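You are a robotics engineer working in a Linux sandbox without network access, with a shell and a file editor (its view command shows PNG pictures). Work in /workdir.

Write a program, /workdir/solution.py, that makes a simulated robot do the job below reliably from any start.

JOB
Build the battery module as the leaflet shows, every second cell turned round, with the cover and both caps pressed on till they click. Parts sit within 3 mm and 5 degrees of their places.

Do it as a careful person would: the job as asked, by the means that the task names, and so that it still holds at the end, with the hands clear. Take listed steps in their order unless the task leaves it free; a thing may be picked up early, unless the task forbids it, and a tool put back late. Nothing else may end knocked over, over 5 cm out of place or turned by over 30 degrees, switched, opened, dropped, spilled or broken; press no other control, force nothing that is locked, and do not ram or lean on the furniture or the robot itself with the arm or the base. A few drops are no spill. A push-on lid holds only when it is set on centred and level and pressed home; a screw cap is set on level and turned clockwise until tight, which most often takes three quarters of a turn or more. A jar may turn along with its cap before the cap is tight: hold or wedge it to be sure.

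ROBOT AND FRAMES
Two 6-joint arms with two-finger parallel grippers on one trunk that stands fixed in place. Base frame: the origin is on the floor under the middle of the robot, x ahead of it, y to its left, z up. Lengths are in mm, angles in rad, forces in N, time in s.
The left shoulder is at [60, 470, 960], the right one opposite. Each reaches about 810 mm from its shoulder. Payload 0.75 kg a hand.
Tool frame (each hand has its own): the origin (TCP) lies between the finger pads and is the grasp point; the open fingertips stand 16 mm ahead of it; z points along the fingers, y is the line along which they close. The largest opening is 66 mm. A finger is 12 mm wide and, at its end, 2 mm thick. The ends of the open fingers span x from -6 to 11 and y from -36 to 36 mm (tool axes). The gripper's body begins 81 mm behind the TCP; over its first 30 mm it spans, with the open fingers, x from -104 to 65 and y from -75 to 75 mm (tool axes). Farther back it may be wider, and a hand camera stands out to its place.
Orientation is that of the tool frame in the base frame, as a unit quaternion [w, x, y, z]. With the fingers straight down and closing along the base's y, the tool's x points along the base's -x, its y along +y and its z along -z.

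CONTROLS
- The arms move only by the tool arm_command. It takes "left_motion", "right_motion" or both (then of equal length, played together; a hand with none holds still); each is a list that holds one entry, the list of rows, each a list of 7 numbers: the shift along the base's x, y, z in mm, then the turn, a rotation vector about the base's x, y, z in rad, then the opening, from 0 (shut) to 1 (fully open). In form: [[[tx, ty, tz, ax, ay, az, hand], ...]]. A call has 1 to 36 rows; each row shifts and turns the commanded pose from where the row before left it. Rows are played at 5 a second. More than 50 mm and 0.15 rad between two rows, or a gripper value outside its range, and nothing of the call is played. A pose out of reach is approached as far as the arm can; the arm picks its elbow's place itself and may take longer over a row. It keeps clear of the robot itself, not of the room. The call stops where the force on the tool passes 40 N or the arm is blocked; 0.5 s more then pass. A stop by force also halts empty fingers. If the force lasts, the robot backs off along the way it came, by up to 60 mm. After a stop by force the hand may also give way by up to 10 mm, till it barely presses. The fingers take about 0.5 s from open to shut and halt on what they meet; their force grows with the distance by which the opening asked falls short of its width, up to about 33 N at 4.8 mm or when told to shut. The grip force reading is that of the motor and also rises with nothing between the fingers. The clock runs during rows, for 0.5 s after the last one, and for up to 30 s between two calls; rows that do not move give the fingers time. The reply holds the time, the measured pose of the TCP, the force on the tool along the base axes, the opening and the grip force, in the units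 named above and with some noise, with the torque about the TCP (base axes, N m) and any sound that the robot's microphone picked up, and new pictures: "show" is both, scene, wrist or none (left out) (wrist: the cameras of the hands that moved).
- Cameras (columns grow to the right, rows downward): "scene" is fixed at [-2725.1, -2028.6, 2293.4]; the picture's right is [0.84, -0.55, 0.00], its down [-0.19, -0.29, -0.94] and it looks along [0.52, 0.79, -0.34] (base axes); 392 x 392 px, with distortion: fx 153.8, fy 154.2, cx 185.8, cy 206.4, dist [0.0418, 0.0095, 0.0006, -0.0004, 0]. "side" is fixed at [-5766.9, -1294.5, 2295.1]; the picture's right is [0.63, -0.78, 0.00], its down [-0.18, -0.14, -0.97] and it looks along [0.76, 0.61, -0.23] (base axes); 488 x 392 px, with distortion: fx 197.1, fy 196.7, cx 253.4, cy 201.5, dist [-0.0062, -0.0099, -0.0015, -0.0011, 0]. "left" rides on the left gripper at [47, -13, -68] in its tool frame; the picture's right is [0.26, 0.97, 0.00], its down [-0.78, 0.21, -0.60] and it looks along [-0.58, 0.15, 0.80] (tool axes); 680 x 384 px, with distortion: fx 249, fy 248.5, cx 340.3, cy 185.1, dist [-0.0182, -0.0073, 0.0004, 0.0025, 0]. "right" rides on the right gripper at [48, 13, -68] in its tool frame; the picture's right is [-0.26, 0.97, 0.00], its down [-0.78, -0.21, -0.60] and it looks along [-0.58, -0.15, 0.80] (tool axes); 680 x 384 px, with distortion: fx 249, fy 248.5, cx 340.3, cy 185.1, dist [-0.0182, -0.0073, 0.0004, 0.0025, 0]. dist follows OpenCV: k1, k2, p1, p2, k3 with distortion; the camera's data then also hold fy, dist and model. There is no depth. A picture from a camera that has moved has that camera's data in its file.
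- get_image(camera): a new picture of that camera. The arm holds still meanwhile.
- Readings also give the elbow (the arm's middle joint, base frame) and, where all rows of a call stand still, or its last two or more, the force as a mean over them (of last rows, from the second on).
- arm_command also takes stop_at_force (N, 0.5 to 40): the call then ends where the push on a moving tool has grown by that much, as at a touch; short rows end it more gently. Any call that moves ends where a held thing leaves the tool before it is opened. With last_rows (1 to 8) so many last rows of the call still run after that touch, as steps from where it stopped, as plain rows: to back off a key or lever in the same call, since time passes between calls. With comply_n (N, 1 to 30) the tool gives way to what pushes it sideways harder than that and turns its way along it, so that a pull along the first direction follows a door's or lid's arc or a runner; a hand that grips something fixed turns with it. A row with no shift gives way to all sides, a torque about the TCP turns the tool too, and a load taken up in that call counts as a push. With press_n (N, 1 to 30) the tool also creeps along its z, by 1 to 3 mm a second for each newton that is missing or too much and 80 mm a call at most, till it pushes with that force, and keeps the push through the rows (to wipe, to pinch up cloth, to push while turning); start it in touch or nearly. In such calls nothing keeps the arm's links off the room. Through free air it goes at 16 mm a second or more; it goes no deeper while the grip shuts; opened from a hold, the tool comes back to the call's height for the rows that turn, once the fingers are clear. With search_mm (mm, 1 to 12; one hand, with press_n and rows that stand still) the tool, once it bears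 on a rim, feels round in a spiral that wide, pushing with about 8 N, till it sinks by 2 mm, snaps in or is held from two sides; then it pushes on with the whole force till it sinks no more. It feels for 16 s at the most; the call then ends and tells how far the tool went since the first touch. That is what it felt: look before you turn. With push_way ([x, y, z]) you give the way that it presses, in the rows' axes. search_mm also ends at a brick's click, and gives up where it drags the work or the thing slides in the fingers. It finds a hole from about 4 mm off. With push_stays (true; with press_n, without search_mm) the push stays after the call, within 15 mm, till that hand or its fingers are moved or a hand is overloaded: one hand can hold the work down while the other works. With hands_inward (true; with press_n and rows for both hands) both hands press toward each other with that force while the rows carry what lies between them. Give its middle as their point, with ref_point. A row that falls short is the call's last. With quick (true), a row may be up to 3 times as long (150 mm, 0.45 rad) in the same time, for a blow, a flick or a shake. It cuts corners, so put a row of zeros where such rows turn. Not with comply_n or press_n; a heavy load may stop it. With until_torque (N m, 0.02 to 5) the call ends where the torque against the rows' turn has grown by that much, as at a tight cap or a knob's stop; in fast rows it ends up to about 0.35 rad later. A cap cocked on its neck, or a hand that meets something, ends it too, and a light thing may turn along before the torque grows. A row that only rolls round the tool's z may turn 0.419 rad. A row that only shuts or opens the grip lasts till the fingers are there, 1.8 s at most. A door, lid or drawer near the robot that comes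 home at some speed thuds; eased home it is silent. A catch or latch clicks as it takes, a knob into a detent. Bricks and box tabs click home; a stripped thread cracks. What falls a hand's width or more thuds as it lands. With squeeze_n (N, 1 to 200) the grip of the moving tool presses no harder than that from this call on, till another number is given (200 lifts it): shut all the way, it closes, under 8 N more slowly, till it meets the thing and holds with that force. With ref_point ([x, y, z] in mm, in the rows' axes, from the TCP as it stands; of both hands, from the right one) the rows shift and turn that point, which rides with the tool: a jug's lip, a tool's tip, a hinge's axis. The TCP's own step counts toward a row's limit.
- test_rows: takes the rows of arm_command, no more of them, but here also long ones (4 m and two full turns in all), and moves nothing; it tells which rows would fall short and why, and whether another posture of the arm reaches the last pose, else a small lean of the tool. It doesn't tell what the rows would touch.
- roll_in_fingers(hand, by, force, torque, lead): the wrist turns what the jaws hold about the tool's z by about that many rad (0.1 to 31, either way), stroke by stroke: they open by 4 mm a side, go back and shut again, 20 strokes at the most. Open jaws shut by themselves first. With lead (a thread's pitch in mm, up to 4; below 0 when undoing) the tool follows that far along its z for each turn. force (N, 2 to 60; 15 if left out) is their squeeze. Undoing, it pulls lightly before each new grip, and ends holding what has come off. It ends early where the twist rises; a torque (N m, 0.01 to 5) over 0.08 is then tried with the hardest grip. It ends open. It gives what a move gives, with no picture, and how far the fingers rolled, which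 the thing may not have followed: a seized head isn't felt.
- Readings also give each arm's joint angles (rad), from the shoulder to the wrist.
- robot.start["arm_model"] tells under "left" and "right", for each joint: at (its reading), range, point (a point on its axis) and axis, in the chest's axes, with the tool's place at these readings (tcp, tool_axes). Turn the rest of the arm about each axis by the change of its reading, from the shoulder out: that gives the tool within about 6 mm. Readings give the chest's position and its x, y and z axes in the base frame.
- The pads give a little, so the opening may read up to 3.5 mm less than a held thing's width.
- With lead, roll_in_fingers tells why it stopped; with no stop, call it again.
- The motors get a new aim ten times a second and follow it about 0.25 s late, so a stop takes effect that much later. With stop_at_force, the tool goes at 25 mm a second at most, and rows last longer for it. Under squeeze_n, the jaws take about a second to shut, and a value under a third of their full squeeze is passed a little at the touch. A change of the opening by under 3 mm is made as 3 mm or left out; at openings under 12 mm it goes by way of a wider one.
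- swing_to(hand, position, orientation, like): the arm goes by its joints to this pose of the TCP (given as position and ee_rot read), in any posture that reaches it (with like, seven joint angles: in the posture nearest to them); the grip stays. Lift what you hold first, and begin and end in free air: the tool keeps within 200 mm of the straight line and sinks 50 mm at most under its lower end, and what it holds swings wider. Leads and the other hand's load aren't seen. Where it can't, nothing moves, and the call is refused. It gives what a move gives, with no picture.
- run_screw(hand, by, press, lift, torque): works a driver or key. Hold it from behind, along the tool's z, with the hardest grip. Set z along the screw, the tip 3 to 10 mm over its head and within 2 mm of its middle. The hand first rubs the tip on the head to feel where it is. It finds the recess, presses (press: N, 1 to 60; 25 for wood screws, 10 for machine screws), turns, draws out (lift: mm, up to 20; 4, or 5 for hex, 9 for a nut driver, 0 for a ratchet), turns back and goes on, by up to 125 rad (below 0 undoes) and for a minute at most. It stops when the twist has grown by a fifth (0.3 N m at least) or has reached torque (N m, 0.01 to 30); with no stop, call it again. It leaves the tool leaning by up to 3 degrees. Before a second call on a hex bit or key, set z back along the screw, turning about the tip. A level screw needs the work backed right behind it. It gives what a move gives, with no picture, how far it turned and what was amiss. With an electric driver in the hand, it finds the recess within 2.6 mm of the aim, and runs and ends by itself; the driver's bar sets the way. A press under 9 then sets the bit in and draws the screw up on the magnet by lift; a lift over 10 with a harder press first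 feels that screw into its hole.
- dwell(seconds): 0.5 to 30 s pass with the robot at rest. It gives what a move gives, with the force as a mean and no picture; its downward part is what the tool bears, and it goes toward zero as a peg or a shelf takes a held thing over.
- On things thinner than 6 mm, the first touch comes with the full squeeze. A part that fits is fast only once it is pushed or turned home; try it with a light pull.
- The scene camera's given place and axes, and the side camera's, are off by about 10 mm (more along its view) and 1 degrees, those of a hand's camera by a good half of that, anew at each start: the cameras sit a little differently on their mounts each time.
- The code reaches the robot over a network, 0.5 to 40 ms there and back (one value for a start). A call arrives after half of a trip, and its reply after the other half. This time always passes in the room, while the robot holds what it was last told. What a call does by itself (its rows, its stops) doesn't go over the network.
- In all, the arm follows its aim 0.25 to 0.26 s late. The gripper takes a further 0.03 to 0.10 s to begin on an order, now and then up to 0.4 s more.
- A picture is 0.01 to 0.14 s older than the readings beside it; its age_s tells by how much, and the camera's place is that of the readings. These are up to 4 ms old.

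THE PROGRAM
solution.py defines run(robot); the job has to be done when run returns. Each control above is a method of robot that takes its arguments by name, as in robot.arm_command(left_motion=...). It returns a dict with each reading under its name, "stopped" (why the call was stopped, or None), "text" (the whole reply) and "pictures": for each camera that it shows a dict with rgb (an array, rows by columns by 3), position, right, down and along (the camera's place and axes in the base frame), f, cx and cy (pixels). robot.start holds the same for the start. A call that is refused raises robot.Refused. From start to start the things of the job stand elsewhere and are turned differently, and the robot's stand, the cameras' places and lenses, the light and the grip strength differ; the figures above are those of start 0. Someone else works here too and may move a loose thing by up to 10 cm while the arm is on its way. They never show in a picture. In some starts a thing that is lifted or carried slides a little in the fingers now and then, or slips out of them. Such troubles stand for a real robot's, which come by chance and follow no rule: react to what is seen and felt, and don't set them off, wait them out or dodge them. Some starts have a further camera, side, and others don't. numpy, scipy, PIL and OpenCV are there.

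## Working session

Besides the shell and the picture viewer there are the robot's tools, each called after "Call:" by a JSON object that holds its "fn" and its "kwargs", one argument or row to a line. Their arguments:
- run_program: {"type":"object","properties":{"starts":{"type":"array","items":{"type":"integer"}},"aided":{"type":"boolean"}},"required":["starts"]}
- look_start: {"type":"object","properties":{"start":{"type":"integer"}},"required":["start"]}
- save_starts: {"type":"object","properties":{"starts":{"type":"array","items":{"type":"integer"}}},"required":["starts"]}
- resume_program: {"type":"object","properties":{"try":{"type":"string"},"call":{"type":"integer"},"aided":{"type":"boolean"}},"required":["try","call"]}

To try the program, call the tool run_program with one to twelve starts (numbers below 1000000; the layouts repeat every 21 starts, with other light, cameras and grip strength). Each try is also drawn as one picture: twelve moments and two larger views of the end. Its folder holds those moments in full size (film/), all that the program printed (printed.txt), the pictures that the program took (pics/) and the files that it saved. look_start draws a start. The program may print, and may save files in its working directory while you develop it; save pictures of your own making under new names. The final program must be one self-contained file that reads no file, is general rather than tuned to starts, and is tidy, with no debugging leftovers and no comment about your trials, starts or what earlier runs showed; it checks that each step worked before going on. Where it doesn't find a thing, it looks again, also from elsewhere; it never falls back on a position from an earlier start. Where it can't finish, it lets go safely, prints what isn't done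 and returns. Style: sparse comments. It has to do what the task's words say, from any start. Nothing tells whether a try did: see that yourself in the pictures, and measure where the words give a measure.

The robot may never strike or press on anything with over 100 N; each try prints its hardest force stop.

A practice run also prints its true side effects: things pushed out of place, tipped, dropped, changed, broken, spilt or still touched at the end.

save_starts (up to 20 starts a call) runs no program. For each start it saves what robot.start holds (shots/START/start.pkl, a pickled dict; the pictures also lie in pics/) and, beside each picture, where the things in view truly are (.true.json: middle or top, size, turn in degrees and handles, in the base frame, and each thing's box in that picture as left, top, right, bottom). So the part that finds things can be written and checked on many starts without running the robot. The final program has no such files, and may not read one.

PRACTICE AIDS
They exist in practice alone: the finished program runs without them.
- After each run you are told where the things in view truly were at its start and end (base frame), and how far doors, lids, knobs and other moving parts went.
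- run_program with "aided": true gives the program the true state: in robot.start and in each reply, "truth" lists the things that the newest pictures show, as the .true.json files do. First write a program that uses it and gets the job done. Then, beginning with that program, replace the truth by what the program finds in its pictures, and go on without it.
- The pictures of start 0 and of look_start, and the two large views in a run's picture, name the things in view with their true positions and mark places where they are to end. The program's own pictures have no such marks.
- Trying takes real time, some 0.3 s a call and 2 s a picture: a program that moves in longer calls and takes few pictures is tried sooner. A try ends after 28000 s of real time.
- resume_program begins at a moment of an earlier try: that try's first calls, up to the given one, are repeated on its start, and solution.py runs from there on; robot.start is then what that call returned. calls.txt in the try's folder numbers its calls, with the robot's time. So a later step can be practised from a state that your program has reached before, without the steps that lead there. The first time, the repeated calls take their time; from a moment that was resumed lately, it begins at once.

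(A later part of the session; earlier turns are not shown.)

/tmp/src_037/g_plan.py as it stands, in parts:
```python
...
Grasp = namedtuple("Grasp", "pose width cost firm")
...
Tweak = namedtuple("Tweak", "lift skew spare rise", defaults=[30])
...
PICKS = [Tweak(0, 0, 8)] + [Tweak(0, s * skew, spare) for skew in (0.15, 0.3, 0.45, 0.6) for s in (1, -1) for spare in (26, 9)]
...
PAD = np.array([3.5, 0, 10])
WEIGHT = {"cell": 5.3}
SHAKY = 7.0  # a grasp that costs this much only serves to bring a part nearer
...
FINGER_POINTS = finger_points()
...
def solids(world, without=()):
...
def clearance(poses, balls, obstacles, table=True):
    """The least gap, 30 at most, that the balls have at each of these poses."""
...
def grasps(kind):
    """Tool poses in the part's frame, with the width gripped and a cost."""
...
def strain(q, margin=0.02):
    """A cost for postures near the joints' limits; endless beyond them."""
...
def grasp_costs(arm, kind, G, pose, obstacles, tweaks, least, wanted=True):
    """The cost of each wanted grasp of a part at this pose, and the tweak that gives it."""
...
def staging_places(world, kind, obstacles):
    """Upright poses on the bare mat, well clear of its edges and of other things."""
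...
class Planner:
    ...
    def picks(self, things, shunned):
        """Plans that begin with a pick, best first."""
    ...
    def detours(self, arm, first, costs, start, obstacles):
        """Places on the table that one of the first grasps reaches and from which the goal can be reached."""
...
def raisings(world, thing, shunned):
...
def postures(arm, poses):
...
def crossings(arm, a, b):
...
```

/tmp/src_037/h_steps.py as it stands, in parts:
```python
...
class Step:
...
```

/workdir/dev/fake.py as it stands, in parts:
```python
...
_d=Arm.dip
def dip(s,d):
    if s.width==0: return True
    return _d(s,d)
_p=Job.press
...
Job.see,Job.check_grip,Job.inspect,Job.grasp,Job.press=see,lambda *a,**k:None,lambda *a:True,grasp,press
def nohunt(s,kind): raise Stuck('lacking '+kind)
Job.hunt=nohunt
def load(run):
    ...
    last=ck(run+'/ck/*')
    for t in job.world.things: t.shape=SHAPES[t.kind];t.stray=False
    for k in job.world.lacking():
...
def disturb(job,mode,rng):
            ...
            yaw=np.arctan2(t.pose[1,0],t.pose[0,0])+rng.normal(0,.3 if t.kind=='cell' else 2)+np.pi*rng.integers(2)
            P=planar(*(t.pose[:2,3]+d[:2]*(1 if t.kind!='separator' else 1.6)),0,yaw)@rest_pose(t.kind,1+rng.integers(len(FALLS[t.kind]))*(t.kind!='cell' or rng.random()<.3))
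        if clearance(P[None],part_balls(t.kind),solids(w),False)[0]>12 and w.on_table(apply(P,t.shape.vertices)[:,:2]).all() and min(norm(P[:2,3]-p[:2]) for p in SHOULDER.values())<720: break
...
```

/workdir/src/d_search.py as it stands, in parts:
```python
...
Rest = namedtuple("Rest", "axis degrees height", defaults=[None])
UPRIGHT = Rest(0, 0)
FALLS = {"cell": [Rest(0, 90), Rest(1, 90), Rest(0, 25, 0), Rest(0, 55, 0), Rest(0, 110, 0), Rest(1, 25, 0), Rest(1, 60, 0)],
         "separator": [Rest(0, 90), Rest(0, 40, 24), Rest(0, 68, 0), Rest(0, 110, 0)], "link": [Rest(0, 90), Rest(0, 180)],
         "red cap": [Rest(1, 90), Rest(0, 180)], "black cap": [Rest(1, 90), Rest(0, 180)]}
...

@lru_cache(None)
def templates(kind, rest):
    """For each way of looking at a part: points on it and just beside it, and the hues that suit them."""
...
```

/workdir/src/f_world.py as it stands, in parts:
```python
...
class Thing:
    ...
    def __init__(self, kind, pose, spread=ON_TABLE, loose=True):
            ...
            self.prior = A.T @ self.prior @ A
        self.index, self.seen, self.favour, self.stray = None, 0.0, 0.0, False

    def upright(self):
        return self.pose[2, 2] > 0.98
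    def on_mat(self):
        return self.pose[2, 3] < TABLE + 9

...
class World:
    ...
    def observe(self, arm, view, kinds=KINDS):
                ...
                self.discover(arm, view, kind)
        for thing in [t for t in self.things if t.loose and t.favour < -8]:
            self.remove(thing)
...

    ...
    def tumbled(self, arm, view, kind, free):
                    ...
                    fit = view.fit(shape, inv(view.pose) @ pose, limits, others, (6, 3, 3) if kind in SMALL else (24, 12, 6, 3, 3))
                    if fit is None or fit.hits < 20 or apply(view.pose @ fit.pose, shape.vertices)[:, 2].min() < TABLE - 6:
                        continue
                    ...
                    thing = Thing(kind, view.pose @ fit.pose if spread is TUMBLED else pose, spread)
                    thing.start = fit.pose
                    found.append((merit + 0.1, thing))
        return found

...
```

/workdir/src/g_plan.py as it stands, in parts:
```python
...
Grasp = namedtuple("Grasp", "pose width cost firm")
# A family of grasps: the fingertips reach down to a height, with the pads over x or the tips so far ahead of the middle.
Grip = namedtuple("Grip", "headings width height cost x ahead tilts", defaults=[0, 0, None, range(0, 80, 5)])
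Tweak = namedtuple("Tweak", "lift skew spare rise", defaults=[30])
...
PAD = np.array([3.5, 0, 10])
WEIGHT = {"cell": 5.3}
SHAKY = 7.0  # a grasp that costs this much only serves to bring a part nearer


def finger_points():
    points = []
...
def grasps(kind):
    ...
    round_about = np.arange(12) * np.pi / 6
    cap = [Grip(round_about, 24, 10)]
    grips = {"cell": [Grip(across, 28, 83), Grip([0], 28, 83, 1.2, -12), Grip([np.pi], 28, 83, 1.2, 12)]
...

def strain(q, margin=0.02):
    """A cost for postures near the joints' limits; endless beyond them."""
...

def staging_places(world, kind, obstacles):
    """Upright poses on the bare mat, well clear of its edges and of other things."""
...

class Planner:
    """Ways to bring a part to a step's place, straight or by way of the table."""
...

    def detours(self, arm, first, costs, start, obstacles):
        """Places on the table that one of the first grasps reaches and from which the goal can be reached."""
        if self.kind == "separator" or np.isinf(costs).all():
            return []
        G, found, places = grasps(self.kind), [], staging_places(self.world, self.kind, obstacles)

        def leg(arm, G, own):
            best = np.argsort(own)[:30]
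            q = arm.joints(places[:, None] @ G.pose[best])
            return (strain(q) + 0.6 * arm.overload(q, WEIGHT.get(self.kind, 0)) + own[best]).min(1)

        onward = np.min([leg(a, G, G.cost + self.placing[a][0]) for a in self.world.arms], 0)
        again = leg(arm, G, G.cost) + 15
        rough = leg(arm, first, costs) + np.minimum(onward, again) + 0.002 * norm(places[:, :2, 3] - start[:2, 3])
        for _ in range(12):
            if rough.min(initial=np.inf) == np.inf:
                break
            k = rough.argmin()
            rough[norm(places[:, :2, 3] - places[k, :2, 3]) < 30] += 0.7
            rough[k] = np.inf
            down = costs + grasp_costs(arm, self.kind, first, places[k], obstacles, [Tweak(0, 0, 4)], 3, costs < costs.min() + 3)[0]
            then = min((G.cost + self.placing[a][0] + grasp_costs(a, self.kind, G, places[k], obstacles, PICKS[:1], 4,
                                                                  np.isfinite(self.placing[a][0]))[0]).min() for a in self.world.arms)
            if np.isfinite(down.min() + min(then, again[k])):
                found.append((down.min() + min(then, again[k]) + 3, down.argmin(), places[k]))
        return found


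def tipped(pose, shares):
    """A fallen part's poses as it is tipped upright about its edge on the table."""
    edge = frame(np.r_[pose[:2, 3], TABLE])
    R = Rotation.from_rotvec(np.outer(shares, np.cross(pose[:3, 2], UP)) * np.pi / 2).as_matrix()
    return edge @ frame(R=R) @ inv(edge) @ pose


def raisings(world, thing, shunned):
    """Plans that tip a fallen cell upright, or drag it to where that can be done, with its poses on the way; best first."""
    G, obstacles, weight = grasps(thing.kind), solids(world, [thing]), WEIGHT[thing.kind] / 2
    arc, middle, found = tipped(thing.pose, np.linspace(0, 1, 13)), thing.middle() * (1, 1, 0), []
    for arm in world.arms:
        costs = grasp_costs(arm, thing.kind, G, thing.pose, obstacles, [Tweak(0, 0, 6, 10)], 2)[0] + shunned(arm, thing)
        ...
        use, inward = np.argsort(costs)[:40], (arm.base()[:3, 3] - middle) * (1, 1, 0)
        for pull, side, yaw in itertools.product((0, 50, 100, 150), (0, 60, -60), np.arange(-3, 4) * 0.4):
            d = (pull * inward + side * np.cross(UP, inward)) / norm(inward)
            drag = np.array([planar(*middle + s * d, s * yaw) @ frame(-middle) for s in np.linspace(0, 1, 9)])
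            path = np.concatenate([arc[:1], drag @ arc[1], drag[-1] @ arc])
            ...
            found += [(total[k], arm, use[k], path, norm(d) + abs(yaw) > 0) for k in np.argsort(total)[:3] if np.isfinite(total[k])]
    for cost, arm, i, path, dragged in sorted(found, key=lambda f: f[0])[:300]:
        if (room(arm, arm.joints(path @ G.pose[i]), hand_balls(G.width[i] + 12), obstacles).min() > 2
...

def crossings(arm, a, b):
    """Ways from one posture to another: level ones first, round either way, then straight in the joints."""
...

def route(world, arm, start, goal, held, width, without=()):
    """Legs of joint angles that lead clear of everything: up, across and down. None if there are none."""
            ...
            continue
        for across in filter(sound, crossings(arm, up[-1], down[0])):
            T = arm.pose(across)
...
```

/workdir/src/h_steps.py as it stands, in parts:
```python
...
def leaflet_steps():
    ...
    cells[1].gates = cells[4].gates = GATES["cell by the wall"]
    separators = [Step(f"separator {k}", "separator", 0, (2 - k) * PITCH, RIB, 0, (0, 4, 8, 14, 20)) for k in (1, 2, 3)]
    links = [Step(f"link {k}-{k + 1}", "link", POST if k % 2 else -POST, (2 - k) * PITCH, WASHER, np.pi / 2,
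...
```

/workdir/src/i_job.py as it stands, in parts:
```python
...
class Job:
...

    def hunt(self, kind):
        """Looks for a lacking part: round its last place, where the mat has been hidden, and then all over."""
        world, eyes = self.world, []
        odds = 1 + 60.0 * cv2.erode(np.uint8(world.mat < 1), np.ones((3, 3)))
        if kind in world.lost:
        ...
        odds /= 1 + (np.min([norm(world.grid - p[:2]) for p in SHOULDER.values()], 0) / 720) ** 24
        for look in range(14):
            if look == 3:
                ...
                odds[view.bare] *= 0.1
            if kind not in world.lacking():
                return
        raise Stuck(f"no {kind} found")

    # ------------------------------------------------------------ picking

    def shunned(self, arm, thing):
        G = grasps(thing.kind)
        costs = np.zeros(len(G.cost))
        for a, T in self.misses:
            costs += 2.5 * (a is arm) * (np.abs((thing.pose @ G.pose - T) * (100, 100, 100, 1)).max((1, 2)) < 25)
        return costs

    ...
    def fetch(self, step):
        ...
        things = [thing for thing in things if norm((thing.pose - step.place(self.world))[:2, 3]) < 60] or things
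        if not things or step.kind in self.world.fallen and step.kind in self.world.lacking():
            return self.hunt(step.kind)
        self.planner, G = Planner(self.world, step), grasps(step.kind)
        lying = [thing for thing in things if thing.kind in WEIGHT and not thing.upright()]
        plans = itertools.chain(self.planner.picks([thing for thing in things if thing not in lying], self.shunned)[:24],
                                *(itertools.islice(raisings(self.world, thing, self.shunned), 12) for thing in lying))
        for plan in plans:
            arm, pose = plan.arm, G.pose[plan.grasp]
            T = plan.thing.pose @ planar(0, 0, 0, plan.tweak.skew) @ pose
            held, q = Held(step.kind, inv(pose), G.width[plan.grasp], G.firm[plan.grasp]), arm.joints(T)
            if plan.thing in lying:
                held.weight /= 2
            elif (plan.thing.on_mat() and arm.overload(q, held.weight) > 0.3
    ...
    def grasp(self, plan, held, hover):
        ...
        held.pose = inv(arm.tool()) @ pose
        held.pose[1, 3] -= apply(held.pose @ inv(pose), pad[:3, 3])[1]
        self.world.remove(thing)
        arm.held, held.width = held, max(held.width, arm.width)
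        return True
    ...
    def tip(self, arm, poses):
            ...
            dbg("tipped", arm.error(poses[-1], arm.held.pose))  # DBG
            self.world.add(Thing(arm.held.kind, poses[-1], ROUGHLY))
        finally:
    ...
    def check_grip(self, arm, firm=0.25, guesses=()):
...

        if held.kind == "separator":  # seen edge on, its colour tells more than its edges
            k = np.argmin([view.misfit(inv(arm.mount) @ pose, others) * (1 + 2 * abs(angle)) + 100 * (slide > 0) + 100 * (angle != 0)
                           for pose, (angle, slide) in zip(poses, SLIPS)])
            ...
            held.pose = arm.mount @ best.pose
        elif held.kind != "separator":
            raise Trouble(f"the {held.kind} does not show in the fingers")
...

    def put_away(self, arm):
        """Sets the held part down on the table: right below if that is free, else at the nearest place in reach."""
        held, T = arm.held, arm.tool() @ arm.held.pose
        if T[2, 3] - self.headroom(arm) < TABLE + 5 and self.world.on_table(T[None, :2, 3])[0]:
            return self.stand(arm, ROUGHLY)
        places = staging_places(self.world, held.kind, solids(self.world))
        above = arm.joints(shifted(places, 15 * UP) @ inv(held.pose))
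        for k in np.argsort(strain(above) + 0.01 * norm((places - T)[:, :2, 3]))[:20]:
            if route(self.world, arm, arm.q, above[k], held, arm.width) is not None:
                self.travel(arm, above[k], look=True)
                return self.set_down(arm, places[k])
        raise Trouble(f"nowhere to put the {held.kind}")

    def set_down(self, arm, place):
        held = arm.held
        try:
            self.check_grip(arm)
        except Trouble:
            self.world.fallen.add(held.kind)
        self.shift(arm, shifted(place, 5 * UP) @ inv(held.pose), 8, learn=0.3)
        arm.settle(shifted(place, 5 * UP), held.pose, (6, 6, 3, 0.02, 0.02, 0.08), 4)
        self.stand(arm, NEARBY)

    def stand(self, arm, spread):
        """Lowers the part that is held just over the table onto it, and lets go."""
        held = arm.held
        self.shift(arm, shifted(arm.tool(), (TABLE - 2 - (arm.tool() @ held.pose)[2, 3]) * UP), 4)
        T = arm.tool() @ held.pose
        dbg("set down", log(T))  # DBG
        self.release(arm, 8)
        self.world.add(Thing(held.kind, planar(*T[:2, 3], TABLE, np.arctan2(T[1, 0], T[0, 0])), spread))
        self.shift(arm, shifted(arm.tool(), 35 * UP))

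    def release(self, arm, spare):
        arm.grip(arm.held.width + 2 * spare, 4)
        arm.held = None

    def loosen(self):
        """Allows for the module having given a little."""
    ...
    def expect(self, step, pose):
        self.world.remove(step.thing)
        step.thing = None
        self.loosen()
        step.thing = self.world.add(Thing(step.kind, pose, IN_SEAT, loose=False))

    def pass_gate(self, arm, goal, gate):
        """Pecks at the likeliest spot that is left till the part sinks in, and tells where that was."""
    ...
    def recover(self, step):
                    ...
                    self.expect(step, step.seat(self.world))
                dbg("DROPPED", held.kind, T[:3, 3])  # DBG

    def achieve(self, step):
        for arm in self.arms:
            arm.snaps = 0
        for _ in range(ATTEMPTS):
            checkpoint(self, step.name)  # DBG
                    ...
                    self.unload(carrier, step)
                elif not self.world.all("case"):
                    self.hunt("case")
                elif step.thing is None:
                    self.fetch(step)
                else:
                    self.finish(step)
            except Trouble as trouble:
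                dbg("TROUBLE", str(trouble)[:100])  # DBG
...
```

```bash
cd /workdir; cat dev/slips.py; grep -h -B3 "DROPPED" runs/03[2-7]*/log.txt | cut -c1-170 | tail -40; cat dev/t_drop.py dev/ed.py
```

```text
import sys,glob,re
for d in sorted(sum((glob.glob(f'/workdir/runs/{a}*_start*') for a in sys.argv[1:]),[])):
    out=[];n=0
    for l in open(d+'/log.txt'):
        w=l.split()
        if len(w)>2 and w[1]=='pick': kind=w[2]
        if len(w)>2 and w[1]=='width': n+=1
        m=re.match(r'(\d+) grip (\S+) (\d+) \[(.*)\|(.*)\]',l)
        if m:
            p=[float(x) for x in (m[4]+m[5]).split()]
            if max(map(abs,p[:3]))>2.5 or max(map(abs,p[3:5]))>3: out.append(f"{m[1]}:{kind[:4]} m{m[2]}/{m[3]} x{p[0]:.0f} y{p[1]:.0f} z{p[2]:.0f} r{p[3]:.0f},{p[4]:.0f},{p[5]:.0f}")
        if 'DROPPED' in l: out.append(w[0]+':DROP '+w[2])
    print(d[-11:],n,'; '.join(out))
116 width 27.70 [-0.6 1.2 0.8 | 0.3 0.1 0.3]
117   # arm_command stopped in row 7 (right hand): the held thing left the tool; the commanded pose is now the measured one
117 TROUBLE stopped in row 7 (right hand): the held thing left the tool; the commanded pose is now the measured 
117 DROPPED cell (323.8 26.2 781.7) (320.5 22.0 740.0)
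--
147 place cell 4 (270.0 50.0 740.0) cost 4.6 0 False over 0.0 q2 1.25
148   # arm_command stopped in row 7 (left hand): the held thing left the tool; the commanded pose is now the measured one
148 TROUBLE stopped in row 7 (left hand): the held thing left the tool; the commanded pose is now the measured o
148 DROPPED cell (529.7 135.7 838.1) (577.9 101.6 739.9)
--
296 width 15.00 [-0.3 -0.2 0.7 | -0.2 -0.1 -0.1]
297   # arm_command stopped in row 10 (left hand): the held thing left the tool; the commanded pose is now the measured one
297 TROUBLE stopped in row 10 (left hand): the held thing left the tool; the commanded pose is now the measured 
297 DROPPED link (319.9 -22.4 780.1)
--
28 width 27.70 [-0.1 0.5 0.3 | -0.0 0.4 -0.2]
29   # arm_command stopped in row 7 (left hand): the held thing left the tool; the commanded pose is now the measured one
29 TROUBLE stopped in row 7 (left hand): the held thing left the tool; the commanded pose is now the measured o
29 DROPPED cell (507.2 360.0 785.9)
--
87 place cell 3 (550.0 -18.3 753.0) cost 1.9 0 True over 2.2 q2 1.04
89   # arm_command stopped in row 17 (right hand): the held thing left the tool; the commanded pose is now the measured one
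89 TROUBLE stopped in row 17 (right hand): the held thing left the tool; the commanded pose is now the measured
89 DROPPED cell (510.2 -191.2 878.1)
--
53 place cell 3 (320.0 100.0 740.0) cost 4.7 0 False over 0.0 q2 1.61
55   # arm_command stopped in row 21 (left hand): the held thing left the tool; the commanded pose is now the measured one
55 TROUBLE stopped in row 21 (left hand): the held thing left the tool; the commanded pose is now the measured 
55 DROPPED cell (321.8 99.5 774.6)
--
197 place separator 1 (557.8 -119.5 772.9) cost 0.2 4 True over 0.0 q2 1.12
198   # arm_command stopped in row 6 (right hand): the held thing left the tool; the commanded pose is now the measured one
198 TROUBLE stopped in row 6 (right hand): the held thing left the tool; the commanded pose is now the measured 
198 DROPPED separator (564.7 -476.5 885.2)
import sys;sys.path.insert(0,'/workdir/dev')
from drops import *
import time
kinds=sys.argv[1].split(',');tiles=[]
for c in list(drops()):
    if c['kind'] not in kinds or not c['looks']: continue
    out=[]
    for i,f in enumerate(c['looks']):
        job,arm,v=look(f);w=job.world;k=c['kind']
        if i: w.things=[t for t in w.things if not(t.kind==k and t.loose and norm(t.pose[:2,3]-c['at'][:2])<130 and t.index>=n0)]
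        else: n0=len(w.covariance)
        w.fallen={k};old=set(w.things);t0=time.time();w.observe(arm,v,[k])
        new=[t for t in w.things if t not in old and t.kind==k]
        tr=[t for t in arm.reply.get('truth',[]) if KIND.get(t['name'])==k]
        for t in new:
            m=min(tr,key=lambda u:norm(u['centre']-t.middle())) if tr else None
            out.append('%d:%.0f z%.0f'%(i,np.degrees(np.arccos(min(t.pose[2,2],1))),t.middle()[2]-TABLE)+('L' if t.prior.diagonal().max()<1e3 else '')+(' (%s %.0f)'%(m['tilt'],norm(m['centre']-t.middle())) if m else ''))
        if not new: out.append(f'{i}:-')
        if i==int(sys.argv[3]):
            u=v.pixel(apply(inv(v.pose),new[0].middle() if new and k in SMALL else np.r_[c['at'][:2],TABLE+20])).astype(int);r=int(sys.argv[2]);sc=max(120//r,1)
            im=overlay(v,w.scene(arm,v),sc)[::-1,::-1];u=u*sc;r*=sc
            im=cv2.resize(np.ascontiguousarray(np.pad(im,((r,r),(r,r),(0,0)))[u[1]:u[1]+2*r,u[0]:u[0]+2*r][::-1,::-1]),(240,240));cv2.putText(im,f"{c['run'][-3:]}:{c['n']}",(3,14),0,.5,(255,255,255),1);tiles.append(im)
    print(c['run'][-3:],c['n'],k[:5],' | '.join(out),'%.0fs'%(time.time()-t0))
tiles+=[tiles[0]*0]*(-len(tiles)%5)
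Image.fromarray(np.vstack([np.hstack(tiles[i:i+5]) for i in range(0,len(tiles),5)])).save(sys.argv[4] if len(sys.argv)>4 else '/tmp/m.png')
def sub(f,a,b,n=1):
    f='/workdir/src/'+f if '/' not in f else f
    s=open(f).read();assert s.count(a)>=1,(f,a);open(f,'w').write(s.replace(a,b,n))
def between(f,a,b,new):
    f='/workdir/src/'+f if '/' not in f else f
    s=open(f).read();i=s.index(a);j=s.index(b,i+1) if b else len(s);open(f,'w').write(s[:i]+new+s[j:])
```

```bash
cd /workdir; cat src/a_geometry.py | sed -n 1,75p; cat dev/shim.py
```

```text
"""Builds the battery module: four cells, three separators, three links, the cover and two caps.

Parts are found with the hand cameras and measured by fitting their drawn edges to the pictures.
The same sightings calibrate the arms. Every part is carried with a grasp that suits both its pick
and its place, by way of the table where no single grasp does. Lengths are in mm, angles in rad.
"""
import itertools
from collections import namedtuple
from contextlib import suppress
from functools import lru_cache

import cv2
import numpy as np
from scipy.spatial import ConvexHull
from scipy.spatial.transform import Rotation

TABLE = 740.0
UP = np.array([0.0, 0.0, 1.0])


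class Trouble(Exception):
    """Something did not work and may be tried again."""


class Stuck(Exception):
    """The job cannot go on."""


# ---------------------------------------------------------------- frames

def turn(axis, angle):
    c, s = np.cos(angle), np.sin(angle)
    i, j = (axis + 1) % 3, (axis + 2) % 3
    R = np.zeros(np.shape(angle) + (3, 3))
    R[..., axis, axis] = 1
    R[..., i, i] = R[..., j, j] = c
    R[..., i, j], R[..., j, i] = -s, s
    return R


def frame(p=(0, 0, 0), R=np.eye(3)):
    p = np.asarray(p, float)
    T = np.zeros(np.broadcast_shapes(p.shape[:-1], R.shape[:-2]) + (4, 4))
    T[..., :3, :3], T[..., :3, 3], T[..., 3, 3] = R, p, 1
    return T


def planar(x, y, z, yaw=0.0):
    return frame((x, y, z), turn(2, yaw))


HALF_TURN = planar(0, 0, 0, np.pi)


def inv(T):
    R = np.swapaxes(T[..., :3, :3], -1, -2)
    return frame(-(R @ T[..., :3, 3:])[..., 0], R)


def apply(T, P):
    P = np.asarray(P, float)
    if P.ndim == 1:
        return T[..., :3, :3] @ P + T[..., :3, 3]
    return P @ np.swapaxes(T[..., :3, :3], -1, -2) + T[..., None, :3, 3]


def shifted(T, d):
    return frame(T[..., :3, 3] + d, T[..., :3, :3])


def exp(d):
    return frame(d[:3], cv2.Rodrigues(np.array(d[3:], float))[0])


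def log(T):
"""dev harness: logs calls, pickles checkpoints, saves overlays"""
import sys,pickle,time,os,re,glob,traceback,copy
os.environ.setdefault('OPENBLAS_NUM_THREADS','1')
sys.path.insert(0,'/workdir');sys.path.insert(0,'/workdir/dev')
import main
from main import *
from data import overlay,tpose,KIND
from PIL import Image
cv2.setNumThreads(1)
np.set_printoptions(precision=2,suppress=True,linewidth=220)
class Spy:
    def __init__(s,robot,n=0):
        s.r=robot;s.start=robot.start;s.n=n;s.Refused=robot.Refused;s.last=robot.start;s.newest=robot.start.get('truth')
    def __getattr__(s,k):
        f=getattr(s.r,k)
        def g(**kw):
            s.n+=1;r=f(**kw)
            if 'clock' in r: s.last=r
            t=r.get('text','')
            odd=[l for l in t.split('\n') if not re.match(r'(clock|left|right|chest|head|pictures|truth|stops so far|$)',l)]
            if odd or r.get('stopped'): dbg('  #',k,' | '.join(odd)[:170])
            with open('trace.pkl','ab') as fh: pickle.dump((s.n,k,kw,{a:b for a,b in r.items() if a not in('pictures','truth')},TRACE.pop('aims',None)),fh)
            if 'truth' in r and r.get('pictures'): s.newest=r['truth']
            return r
        return g
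S=None;LOG=None;TRACE={}
main.TRACE=TRACE
def fmt(x):
    if isinstance(x,np.ndarray) and x.shape==(6,): return '[%.1f %.1f %.1f | %.1f %.1f %.1f]'%(*x[:3],*np.degrees(x[3:]))
    if isinstance(x,np.ndarray): return '('+' '.join('%.1f'%v for v in x.ravel())+')'
    if isinstance(x,float): return '%.2f'%x
    if isinstance(x,tuple): return ' '.join(map(fmt,x))
    return str(x)
def dbg(*a):
    LOG.write(f"{S.n} "+' '.join(map(fmt,a))+'\n');LOG.flush()
def snap(view,items,tag):
    if os.environ.get('NOSNAP'): return
    os.makedirs('ov',exist_ok=True)
    Image.fromarray(np.hstack([np.uint8(view.image)[::-1,::-1],overlay(view,items)])).save(f'ov/{S.n:04d}_{tag}.jpg',quality=88)
    name={id(v):k for k,v in SHAPES.items()}
    pickle.dump(dict(picture=view.picture,free=np.packbits(view.free),pose=view.pose,items=[(name.get(id(s)),T) for s,T in items],truth=getattr(S,'newest',None)),open(f'ov/{S.n:04d}_{tag}.pkl','wb'))
def checkpoint(job,tag):
    keep=[(a,a.robot) for a in job.arms]
    for a in job.arms: a.robot=None
    os.makedirs('ck',exist_ok=True)
    pickle.dump((S.n,job),open(f"ck/{S.n:04d}_{S.last['clock']:.1f}.pkl",'wb'))
    for a,r in keep: a.robot=r
    dbg('==',tag,'t=%.0f cpu=%.0f %dMB'%(S.last['clock'],time.process_time(),__import__('resource').getrusage(0).ru_maxrss>>10))
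_vi=View.__init__
def _init(s,p): _vi(s,p);s.picture=p
View.__init__=_init
def true(step):
    """true pose of the step's part relative to its place"""
    tr=[tpose(t) for t in getattr(S,'newest',None) or [] if t['name'] in KIND]
    case=[T for k,T in tr if k=='case'];mine=[T for k,T in tr if k==step.kind]
    if not case or not mine: return '-'
    G=planar(*case[0][:3,3])@step.pose;T=min(mine,key=lambda T:norm((T-G)[:3,3]))
    return 'true',(T-G)[:3,3]
main.dbg,main.snap,main.checkpoint,main.true=dbg,snap,checkpoint,true
def begin(robot):
    global S,LOG
    LOG=open('log.txt','w');S=Spy(robot)
    if robot.start['clock']>1:
        st=os.getcwd().split('_start')[-1].split('_')[0]
        c=sorted(glob.glob(f"/workdir/runs/*_start{st}/ck/*_{robot.start['clock']:.1f}.pkl"))
        assert c,('no checkpoint',robot.start['clock'])
        S.n,job=pickle.load(open(c[0],'rb'))
        for a in job.arms:
            a.robot=S
            a.__dict__.pop('weight',None);a.__dict__.setdefault('strength',STRENGTH)
            if a.held: a.held.shape=SHAPES[a.held.kind];a.held.weight=WEIGHT.get(a.held.kind,0.)
        job.__dict__.setdefault('eyes',[]);job.world.__dict__.setdefault('fallen',set())
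        for a in job.arms: a.held and a.held.__dict__.setdefault('setbacks',0)
        for t in job.world.things: t.__dict__.setdefault('stray',False)
        fresh={s.name:s for s in leaflet_steps()}
        for s in job.steps: fresh[s.name].__dict__.update({k:v for k,v in s.__dict__.items() if k in KEEP})
        job.steps=list(fresh.values())
        for t in job.world.things: t.shape=SHAPES[t.kind];t.loose&=t.kind!='case'
        return job,S,True
    return Job(S),S,False
KEEP=('thing','done')
```

```bash
cd /workdir; cp -r src /tmp/src_038; cat > /tmp/e1.py <<'EOF'
import sys;sys.path.insert(0,'/workdir/dev')
from ed import *
sub('d_search.py','''@lru_cache(None)
def templates''','''def at_rest(shape, pose):
    """The pose into which a part settles when it is let go on the table."""
    axis = np.abs(pose[2, :3]).argmax()
    lean = np.cross(pose[:3, axis] * np.sign(pose[2, axis]), UP)
    R = Rotation.from_rotvec(lean / np.sinc(np.arcsin(norm(lean)) / np.pi)).as_matrix() @ pose[:3, :3]
    return frame(np.r_[(apply(pose, shape.middle) - R @ shape.middle)[:2], TABLE - (shape.vertices @ R[2]).min()], R)


def underside(shape, pose):
    """How high over the table a part's lowest point is."""
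    return apply(pose, shape.vertices)[:, 2].min() - TABLE


@lru_cache(None)
def templates''')
sub('d_search.py','''UPRIGHT = Rest(0, 0)
''','''UPRIGHT, UPSIDE_DOWN = Rest(0, 0), Rest(0, 180)
''')
sub('d_search.py','Rest(0, 180)]','UPSIDE_DOWN]',3)
sub('f_world.py','return self.pose[2, 3] < TABLE + 9','return underside(self.shape, self.pose) < 9')
sub('f_world.py','apply(view.pose @ fit.pose, shape.vertices)[:, 2].min() < TABLE - 6','underside(shape, view.pose @ fit.pose) < -6')
sub('f_world.py','''        self.index, self.seen, self.favour, self.stray = None, 0.0, 0.0, False
''','''        self.index, self.seen, self.favour, self.stray = None, 0.0, 0.0, False
        self.spotted = 0.0  # from how far away its way of lying was told
''')
sub('f_world.py','''                    thing.start = fit.pose
                    found''','''                    thing.start, thing.spotted = fit.pose, norm(apply(fit.pose, shape.middle))
                    found''')
sub('f_world.py','''        for thing in [t for t in self.things if t.loose and t.favour < -8]:''','''        for thing in [t for t in view.measured if t.loose and norm(t.middle() - view.pose[:3, 3]) < 0.7 * t.spotted]:
            self.things.remove(thing)
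            count = len(self.things)
            self.discover(arm, view, thing.kind)
            (self.past if len(self.things) > count else self.things).append(thing)
        for thing in [t for t in self.things if t.loose and t.favour < -8]:''')

sub('g_plan.py','''# A family of grasps: the fingertips reach down to a height, with the pads over x or the tips so far ahead of the middle.
Grip = namedtuple("Grip", "headings width height cost x ahead tilts", defaults=[0, 0, None, range(0, 80, 5)])''',
'''# A family of grasps of a part in some rest: the fingertips reach down to a height, with the pads over x
# or the tips so far ahead of the middle.
Grip = namedtuple("Grip", "headings width height cost x ahead tilt rest", defaults=[0, 0, None, 75, UPRIGHT])''')
sub('g_plan.py','''WEIGHT = {"cell": 5.3}
''','''WEIGHT = {"cell": 5.3}
# The ways to lay a part down for a new grasp, other than upright only.
LAYS = {"separator": [Rest(0, 90), Rest(0, -90)], "link": [UPRIGHT, Rest(0, 90), Rest(0, -90)],
        "red cap": [UPRIGHT, Rest(1, 90), Rest(1, -90)], "black cap": [UPRIGHT, Rest(1, 90), Rest(1, -90)]}
''')
between('g_plan.py','    cap = [Grip(round_about, 24, 10)]','def strain','''    cap = [Grip(round_about, 24, 10), Grip(round_about, 24, 4, 2, tilt=90, rest=UPSIDE_DOWN)]
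    grips = {"cell": [Grip(across, 28, 83), Grip([0], 28, 83, 1.2, -12), Grip([np.pi], 28, 83, 1.2, 12)]
             + [Grip(round_about, 6.4, 100, SHAKY, x, tilt=100) for x in (POST, -POST)],
             "separator": [Grip(across, 3, 72), Grip(across, 3, 81, 0.7), Grip(along, 24, 80, 5, ahead=-0.7, tilt=135)],
             "link": [Grip(across, 18.2, 5), Grip(along, 16.2, 8, 0.2), Grip(along, 16.2, 6, 2, ahead=4),
                      Grip(along, 52, 7, 3, ahead=4, tilt=90, rest=UPSIDE_DOWN)],
             "cover": [Grip(along, 14, 37), Grip(across, 56, 37, 0.5)], "red cap": cap, "black cap": cap}[kind]
    found, tips = [], FINGER_POINTS[:6] * (1, 0, 1)
    for grip in grips:
        base = frame() if grip.rest == UPRIGHT else inv(shifted(rest_pose(kind, grip.rest), -TABLE * UP))
        for heading, tilt, flip in itertools.product(grip.headings, np.radians(range(0, grip.tilt + 1, 5)), (0, np.pi)):
            R, forward = tool_down(heading, tilt) @ turn(2, flip), turn(2, heading)[:, 0]
            p = (grip.x, 0, 0) - R @ PAD
            p[2] = grip.height - (tips @ R[2]).min()
            if grip.ahead is not None:
                p += forward * (grip.ahead - ((tips @ R.T + p) @ forward).max())
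            cost = grip.cost + (tilt / 0.8) ** 2 + 1.5 * (grip.width == 3 and flip > 0)
            found.append((base @ frame(p, R), grip.width, cost, grip.cost < SHAKY))
    return Grasp(*map(np.array, zip(*found)))


def unspun(kind, tools):
    """Tool poses in a part's frame; round a round part they are turned so that the jaws close along its y."""
    return tools if SHAPES[kind].turns else frame(R=turn(2, np.arctan2(tools[:, 0, 1], tools[:, 1, 1]))) @ tools


''')
between('g_plan.py','def staging_places','class Planner','''def staging_places(world, kind, rest, obstacles):
    """Poses on the bare mat, well clear of its edges and of other things."""
    free = cv2.distanceTransform(np.uint8(world.table & (world.mat >= 1)), cv2.DIST_L2, 5) * MAP_STEP
    T = at_rest(SHAPES[kind], rest_pose(kind, rest))
    radius = norm(apply(T, SHAPES[kind].vertices)[:, :2]).max() + 25 * (rest != UPRIGHT)
    spots = world.grid[::5, ::5][free[::5, ::5] > radius + 12]
    gaps = clearance(frame(np.c_[spots, np.full(len(spots), TABLE + 5)]), np.array([(0, 0, 0, radius)]), obstacles, False)
    return np.array([planar(x, y, 0, k * np.pi / 8) @ T for x, y in spots[gaps > 14] for k in range(16)]).reshape(-1, 4, 4)


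''')
between('g_plan.py','    def detours','def raisings','''    def detours(self, arm, first, costs, start, obstacles):
        """Places on the table that one of the first grasps reaches and from which the goal can be reached."""
        first, found = first._replace(pose=unspun(self.kind, first.pose)), []
        for rest in LAYS.get(self.kind, [UPRIGHT]):
            if min([cost for cost, _, _ in found], default=np.inf) > costs.min() + 12:
                found += self.stagings(arm, first, costs, start, obstacles, rest)
        return found

    def stagings(self, arm, first, costs, start, obstacles, rest):
        G, found, places = grasps(self.kind), [], staging_places(self.world, self.kind, rest, obstacles)
        lying = rest != UPRIGHT

        def leg(arm, G, own):
            down = (rest_pose(self.kind, rest) @ G.pose)[:, 2]
            own = own + np.where((down[:, 2] < -0.2) & (np.abs(down[:, 1]) < 0.1), lying * 3 * (1 + down[:, 2]), np.inf)
            distinct = np.unique(np.c_[own, G.pose.reshape(-1, 16)].round(3), axis=0, return_index=True)[1]
            best = distinct[np.isfinite(own[distinct])][:30]
            q = arm.joints(places[:, None] @ G.pose[best])
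            return (strain(q) + 0.6 * arm.overload(q, WEIGHT.get(self.kind, 0)) + own[best]).min(1, initial=np.inf)

        rough = leg(arm, first, costs)
        if np.isinf(rough).all():
            return []
        places, rough = places[np.isfinite(rough)], rough[np.isfinite(rough)]
        onward = np.min([leg(a, G, G.cost + self.placing[a][0]) for a in self.world.arms], 0)
        again = leg(arm, G, G.cost) + 15
        rough += np.minimum(onward, again) + 0.002 * norm(places[:, :2, 3] - start[:2, 3])
        for _ in range(12):
            if rough.min() == np.inf:
                break
            k = rough.argmin()
            rough[norm(places[:, :2, 3] - places[k, :2, 3]) < 30] += 0.7
            rough[k] = np.inf
            down = costs + grasp_costs(arm, self.kind, first, places[k], obstacles, [Tweak(5 * lying, 0, 4)], 3,
                                       costs < costs.min() + 3 + 6 * lying)[0]
            then = min((G.cost + self.placing[a][0] + grasp_costs(a, self.kind, G, places[k], obstacles, PICKS[:1], 4 - 2 * lying,
                                                                  np.isfinite(self.placing[a][0]))[0]).min() for a in self.world.arms)
            if np.isfinite(down.min() + min(then, again[k])):
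                found.append((down.min() + min(then, again[k]) + 3 + 3 * lying, down.argmin(), places[k]))
        return found


def tipped(pose, shares):
    """A fallen cell's poses as it is tipped upright about the lowest edge of its foot."""
    foot, axis = apply(pose, corners(-45, 45, -14, 14, 0, 0)), np.cross(pose[:3, 2], UP)
    edge = frame(foot[foot[:, 2] < foot[:, 2].min() + 3].mean(0))
    R = Rotation.from_rotvec(np.outer(shares, axis / norm(axis)) * np.arccos(pose[2, 2])).as_matrix()
    return edge @ frame(R=R) @ inv(edge) @ pose


''')
sub('g_plan.py','''        for pull, side, yaw in itertools.product((0, 50, 100, 150), (0, 60, -60), np.arange(-3, 4) * 0.4):
            d = (pull * inward + side * np.cross(UP, inward)) / norm(inward)
''','''        for pull, side, yaw in itertools.product((0, 50, 100, 150, -50), (0, 55, -55, 110, -110), np.arange(-3, 4) * 0.4):
            d = (pull * inward + side * np.cross(UP, inward)) / norm(inward)
            if arc[-1, 2, 3] > TABLE + 7 and norm(d) < 1:
                continue
''')
sub('g_plan.py','sorted(found, key=lambda f: f[0])[:300]','sorted(found, key=lambda f: f[0])[:600]')
between('g_plan.py','def crossings','def route','''def crossings(arm, a, b, direct):
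    """Ways from one posture to another: level ones first, with the hand turning either way, then straight in the joints."""
    A, B, shoulder = arm.pose(a), arm.pose(b), arm.base()[:3, 3]
    s = np.linspace(0, 1, 41)
    ends = np.array([apply(T, (0, 0, -HAND)) - shoulder for T in (A, B)])
    r, azimuth, z = (np.interp(s, (0, 1), v) for v in (norm(ends[:, :2]), np.arctan2(ends[:, 1], ends[:, 0]), ends[:, 2]))
    wrists = [np.linspace(*ends, 41)] * direct + [np.c_[radius * np.cos(azimuth), radius * np.sin(azimuth), z]
                                                  for radius in (r, r - 70 * np.sin(np.pi * s))]
    D = B[:3, :3] @ A[:3, :3].T
    yaw = np.arctan2(D[1, 0] - D[0, 1], D[0, 0] + D[1, 1])
    for swing, wrist in itertools.product((yaw, yaw - np.copysign(2 * np.pi, yaw)), wrists):
        lean = rotvec(turn(2, -swing) @ D)
        R = turn(2, swing * s) @ Rotation.from_rotvec(lean * s[:, None]).as_matrix() @ A[:3, :3]
        yield postures(arm, frame(shoulder + wrist + HAND * R[:, :, 2], R))
    yield np.linspace(a, b, 41)


''')
sub('g_plan.py','crossings(arm, up[-1], down[0])','crossings(arm, up[-1], down[0], bool(held))')
sub('h_steps.py','(0, 4, 8, 14, 20))','(0, 4, 8, 14, 20, 26))')

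sub('i_job.py','''    def hunt(self, kind):
        """Looks for a lacking part: round its last place, where the mat has been hidden, and then all over."""''','''    def hunt(self, kind, looks=14):
        """Looks for a lacking part: round its last place, where the mat has been hidden, and then all over."""''')
sub('i_job.py','for look in range(14):','for look in range(looks):')
sub('i_job.py','''            if kind not in world.lacking():
                return
        raise Stuck(f"no {kind} found")
''','''            if kind not in world.lacking():
                return True
        return False

    def lose(self, kind, pose):
        """Notes where a part has got away, and looks for it there."""
        self.world.fallen.add(kind)
        self.world.lost[kind] = apply(pose, SHAPES[kind].middle)[:2]
        if kind in self.world.lacking():
            with suppress(Trouble):
                self.hunt(kind, 4)
''')
sub('i_job.py','''        if not things or step.kind in self.world.fallen and step.kind in self.world.lacking():
            return self.hunt(step.kind)
''','')
sub('i_job.py','''        plans = itertools.chain(self.planner.picks([thing for thing in things if thing not in lying], self.shunned)[:24],
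                                *(itertools.islice(raisings(self.world, thing, self.shunned), 12) for thing in lying))
        for plan in plans:
            arm, pose = plan.arm, G.pose[plan.grasp]
''','''        picks = self.planner.picks([thing for thing in things if thing not in lying or thing.pose[2, 2] > 0.5], self.shunned)
        plans = itertools.chain([plan for plan in picks if plan.thing not in lying or G.firm[plan.grasp]][:24],
                                *(itertools.islice(raisings(self.world, thing, self.shunned), 12) for thing in lying))
        for plan in plans:
            arm, pose, tipping = plan.arm, G.pose[plan.grasp], plan.goal.ndim == 3
''')
sub('i_job.py','''            if plan.thing in lying:
                held.weight /= 2''','''            if tipping:
                held.weight /= 2''')
sub('i_job.py','''                if plan.thing in lying:
                    self.tip''','''                if tipping:
                    self.tip''')
sub('i_job.py','''        held.pose[1, 3] -= apply(held.pose @ inv(pose), pad[:3, 3])[1]
''','''        held.pose[1, 3] -= apply(held.pose @ inv(pose), pad[:3, 3])[1]
        held.pose = inv(unspun(held.kind, inv(held.pose[None]))[0])
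''')
sub('i_job.py','Thing(arm.held.kind, poses[-1], ROUGHLY)','Thing(arm.held.kind, at_rest(arm.held.shape, poses[-1]), ROUGHLY)')
sub('i_job.py','''        if held.kind == "separator":  # seen edge on, its colour tells more than its edges
''','''        edge_on = held.kind == "separator" and held.width < 15
        if edge_on:  # its colour then tells more than its edges
''')
sub('i_job.py','''        elif held.kind != "separator":''','''        elif not edge_on:''')
between('i_job.py','    def put_away','    def release','''    def put_away(self, arm):
        """Sets the held part down on the table: right below if that is free, else at the nearest place in reach."""
        held, T = arm.held, arm.tool() @ arm.held.pose
        if underside(held.shape, T) - self.headroom(arm) < 5 and self.world.on_table(T[None, :2, 3])[0]:
            return self.stand(arm, ROUGHLY)
        places = np.vstack([staging_places(self.world, held.kind, rest, solids(self.world))
                            for rest in {UPRIGHT, *LAYS.get(held.kind, [])}])
        above = arm.joints(shifted(places, 15 * UP) @ inv(held.pose))
        costs = strain(above) + 0.01 * norm((places - T)[:, :2, 3]) + 9 * norm((places - T)[:, 2, :3])
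        for k in np.argsort(costs)[:20]:
            if route(self.world, arm, arm.q, above[k], held, arm.width) is not None:
                self.travel(arm, above[k], look=True)
                return self.set_down(arm, places[k])
        raise Trouble(f"nowhere to put the {held.kind}")

    def set_down(self, arm, place):
        held, over = arm.held, shifted(place, 6 * UP)
        try:
            self.check_grip(arm)
        except Trouble:
            self.world.fallen.add(held.kind)
        self.shift(arm, over @ inv(held.pose), 8, learn=0.3)
        level = frame(apply(over, held.shape.middle))
        arm.settle(level, held.pose @ inv(over) @ level, (6, 6, 3, 0.02, 0.02, 0.08), 4)
        self.stand(arm, NEARBY)

    def stand(self, arm, spread):
        """Lowers the part that is held just over the table onto it, and lets go."""
        held = arm.held
        self.shift(arm, shifted(arm.tool(), -(underside(held.shape, arm.tool() @ held.pose) + 2) * UP), 4)
        thing = Thing(held.kind, at_rest(held.shape, arm.tool() @ held.pose), spread)
        dbg("set down", log(arm.tool() @ held.pose))  # DBG
        self.release(arm, 8)
        if not self.world.add(thing).upright() or held.kind == "separator":
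            self.world.fallen.add(held.kind)
        self.shift(arm, shifted(arm.tool(), 35 * UP))

''')
sub('i_job.py','''        self.world.remove(step.thing)
        self.world.fallen.add(step.kind)
        self.world.lost[step.kind], step.thing = pose[:2, 3], None
        if found:
            self.world.add(Thing(step.kind, pose, IN_SEAT))
''','''        self.world.remove(step.thing)
        step.thing = None
        if found:
            self.world.add(Thing(step.kind, pose, IN_SEAT))
        self.lose(step.kind, pose)
''')
sub('i_job.py','''                self.world.fallen.add(held.kind)
                self.world.lost[held.kind] = T[:2, 3]
                if norm((T - step.place(self.world))[:2, 3]) < 15:
                    self.expect(step, step.seat(self.world))
                dbg("DROPPED", held.kind, T[:3, 3])  # DBG
''','''                dbg("DROPPED", held.kind, T[:3, 3])  # DBG
                if norm((T - step.place(self.world))[:2, 3]) < 15:
                    self.expect(step, step.seat(self.world))
                else:
                    self.lose(held.kind, T)
''')
sub('i_job.py','''                elif not self.world.all("case"):
                    self.hunt("case")
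                elif step.thing is None:
                    self.fetch(step)
                else:
                    self.finish(step)
''','''                elif step.thing:
                    self.finish(step)
                elif self.at_hand(step):
                    self.fetch(step)
''')
sub('i_job.py','''    def achieve(self, step):''','''    def at_hand(self, step):
        """Makes sure that the case and a part for this step are found."""
        for kind in ("case", step.kind):
            if not any(thing.loose or kind == "case" for thing in self.world.all(kind)) and not self.hunt(kind):
                raise Stuck(f"no {kind} found")
        return True

    def achieve(self, step):''')
sub('i_job.py','''                elif self.at_hand(step):
                    self.fetch(step)
''','''                else:
                    self.find(step)
                    self.fetch(step)
''')
sub('i_job.py','''    def at_hand(self, step):''','''    def find(self, step):''')
sub('i_job.py','''                raise Stuck(f"no {kind} found")
        return True
''','''                raise Stuck(f"no {kind} found")
''')
sub('i_job.py','''            if kind not in world.lacking():
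                return True
        return False''','''            if len(world.all(kind)) > count:
                return True
        return False''')
sub('i_job.py','''        world, eyes = self.world, []
        odds''','''        world, eyes, count = self.world, [], len(self.world.all(kind))
        odds''')
sub('/workdir/dev/fake.py',"rest_pose(t.kind,1+rng.integers(len(FALLS[t.kind]))*(t.kind!='cell' or rng.random()<.3))","rest_pose(t.kind,FALLS[t.kind][int(os.environ.get('R',0))])")
sub('/workdir/dev/fake.py',"t.stray=False","t.stray=False;t.spotted=0")
sub('/workdir/dev/fake.py',"def nohunt(s,kind):","def nohunt(s,kind,n=0):")
sub('/workdir/dev/shim.py',"t.__dict__.setdefault('stray',False)","t.__dict__.setdefault('stray',False);t.__dict__.setdefault('spotted',0)")
sub('/workdir/dev/drops.py',"t.shape=SHAPES[t.kind]","t.shape=SHAPES[t.kind];t.spotted=0")
EOF
python3 /tmp/e1.py && python3 dev/build.py; cd dev; ls -d ../runs/03[3-7]* | sed 's/.*start//' | tr '\n' ' '; (python3 fake.py plain 0:1 78 80 > /tmp/a.txt 2>&1 & python3 fake.py lie:separator 0:4 78 80; wait; cat /tmp/a.txt)
```

```text
22 25 30 31 42 43 44 45 46 48 49 52 63 68 71 72 74 75 76 77 71 78 79 80 81 82 83 93 95 78 L15 0 separator [ 308 -307] ok r40, r25, r50L, 6s
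78 L15 1 separator [ 311 -339] STUCK the separator 3 does not get into its place r40, r25, r15>L !no way to place the sex2 [hit -4] r20>L !no way to place the sex2 r20>L !no way to place the sex2 [hit -4] r20>L !no way to place the sex2 [hit -4] r25>L !no way to place the sex2 22s
78 L15 2 separator [ 327 -394] ok r40, r25, r5L, 5s
78 L15 3 separator [ 316 -459] ok r40, r25, r25L, 5s
80 L17 0 separator [ 630 -155] STUCK the separator 3 does not get into its place r60, r35 [q2 0.53], !no way to pick the sepx20 21s
80 L17 1 separator [ 664 -205] STUCK the separator 3 does not get into its place r60, r35 [q2 0.53], !no way to pick the sepx20 20s
80 L17 2 separator [ 410 -212] ok r60, r35 [q2 0.53], r45L, 8s
80 L17 3 separator [ 348 -212] ok r60, r35 [q2 0.53], r20L, 9s
78 L15 0 ok l45, r25, l25> {} r35 {}, l35> {} r15, r40, r25, r15, r40, r20, r10, r20, l20, l40, 66s
80 L17 0 ok l30, r50, l35 [q2 0.51] {} l50, l40> {} r40, r60, r35, r30, r55, r45, r35, r40, l20, l40, 63s
```

```bash
cd /workdir; cat > /tmp/e2.py <<'EOF'
import sys;sys.path.insert(0,'/workdir/dev')
from ed import *
sub('/workdir/dev/fake.py',"    return _d(s,d)","    return _d(s,d if s.held else 2)")
EOF
python3 /tmp/e2.py; cd dev; V=1 python3 fake.py lie:separator 1:2 78 | tail -22 | cut -c1-200
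```

```text
pick separator 2 right (427.9 -202.8 746.0) cost 0.8 0 8 True tilt 25 3 over 0.0 q2 1.26 
at pick [-0.0 -0.0 -0.0 | -0.0 -0.0 0.0]
width 3 [-0.0 -0.0 -0.0 | -0.0 -0.0 0.0]
place separator 2 (452.9 -48.8 773.0) cost 0.5 14 True over 0.0 q2 1.05
gate 76.50 (0.0 0.0) True [0.5 0.6 4.0 | 0.0 -0.0 -0.0] [-0.8 -1.1 -7.0 | -0.9 0.6 0.0]
gate 36 (0.0 0.0) True [0.6 0.8 4.0 | -0.0 -0.0 0.0] [-1.1 -1.5 -7.0 | -0.9 0.6 0.0]
end [-0.0 -0.0 14.0 | 0.0 -0.0 0.0] (0.2 0.8 0.6)
placed 0.00 0.00 0.00 -0.00 
pick separator 3 right (311.9 -339.2 741.5) cost 23.7 0 8 False tilt 15 24 over 0.0 q2 2.41 LYING
at pick [-1.5 0.5 -2.0 | 0.1 0.4 0.0]
width 24 [-1.5 0.5 -2.0 | 0.1 0.4 0.0]
place separator 3 (445.0 -528.4 741.5) cost 12.9 0 False over 0.0 q2 1.94
set down [445.0 -528.4 739.5 | 90.0 0.0 -0.0]
pick separator 3 right (445.0 -528.4 741.5) cost 6.7 0 8 True tilt 50 24 over 0.0 q2 1.43 LYING
at pick [0.8 -0.6 -2.0 | -0.2 -0.2 -0.0]
width 24 [0.8 -0.6 -2.0 | -0.2 -0.2 -0.0]
place separator 3 (452.9 -81.8 773.0) cost 0.3 8 True over 0.0 q2 1.47
gate 76.50 (0.0 0.0) True [-0.7 -0.4 4.0 | 0.0 0.0 -0.0] [1.3 0.7 -7.2 | 0.6 -1.0 0.0]
gate 36 (0.0 0.0) True [-1.0 -0.6 4.0 | 0.0 0.0 0.0] [1.7 1.0 -7.1 | 0.6 -1.0 0.0]
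end [0.0 0.0 8.0 | -0.0 -0.0 -0.0] (0.2 0.8 0.6)
placed 0.00 0.00 0.00 -0.00 
78 L15 1 separator [ 311 -339] ok r40, r25, r15>L r50L, 7s
```

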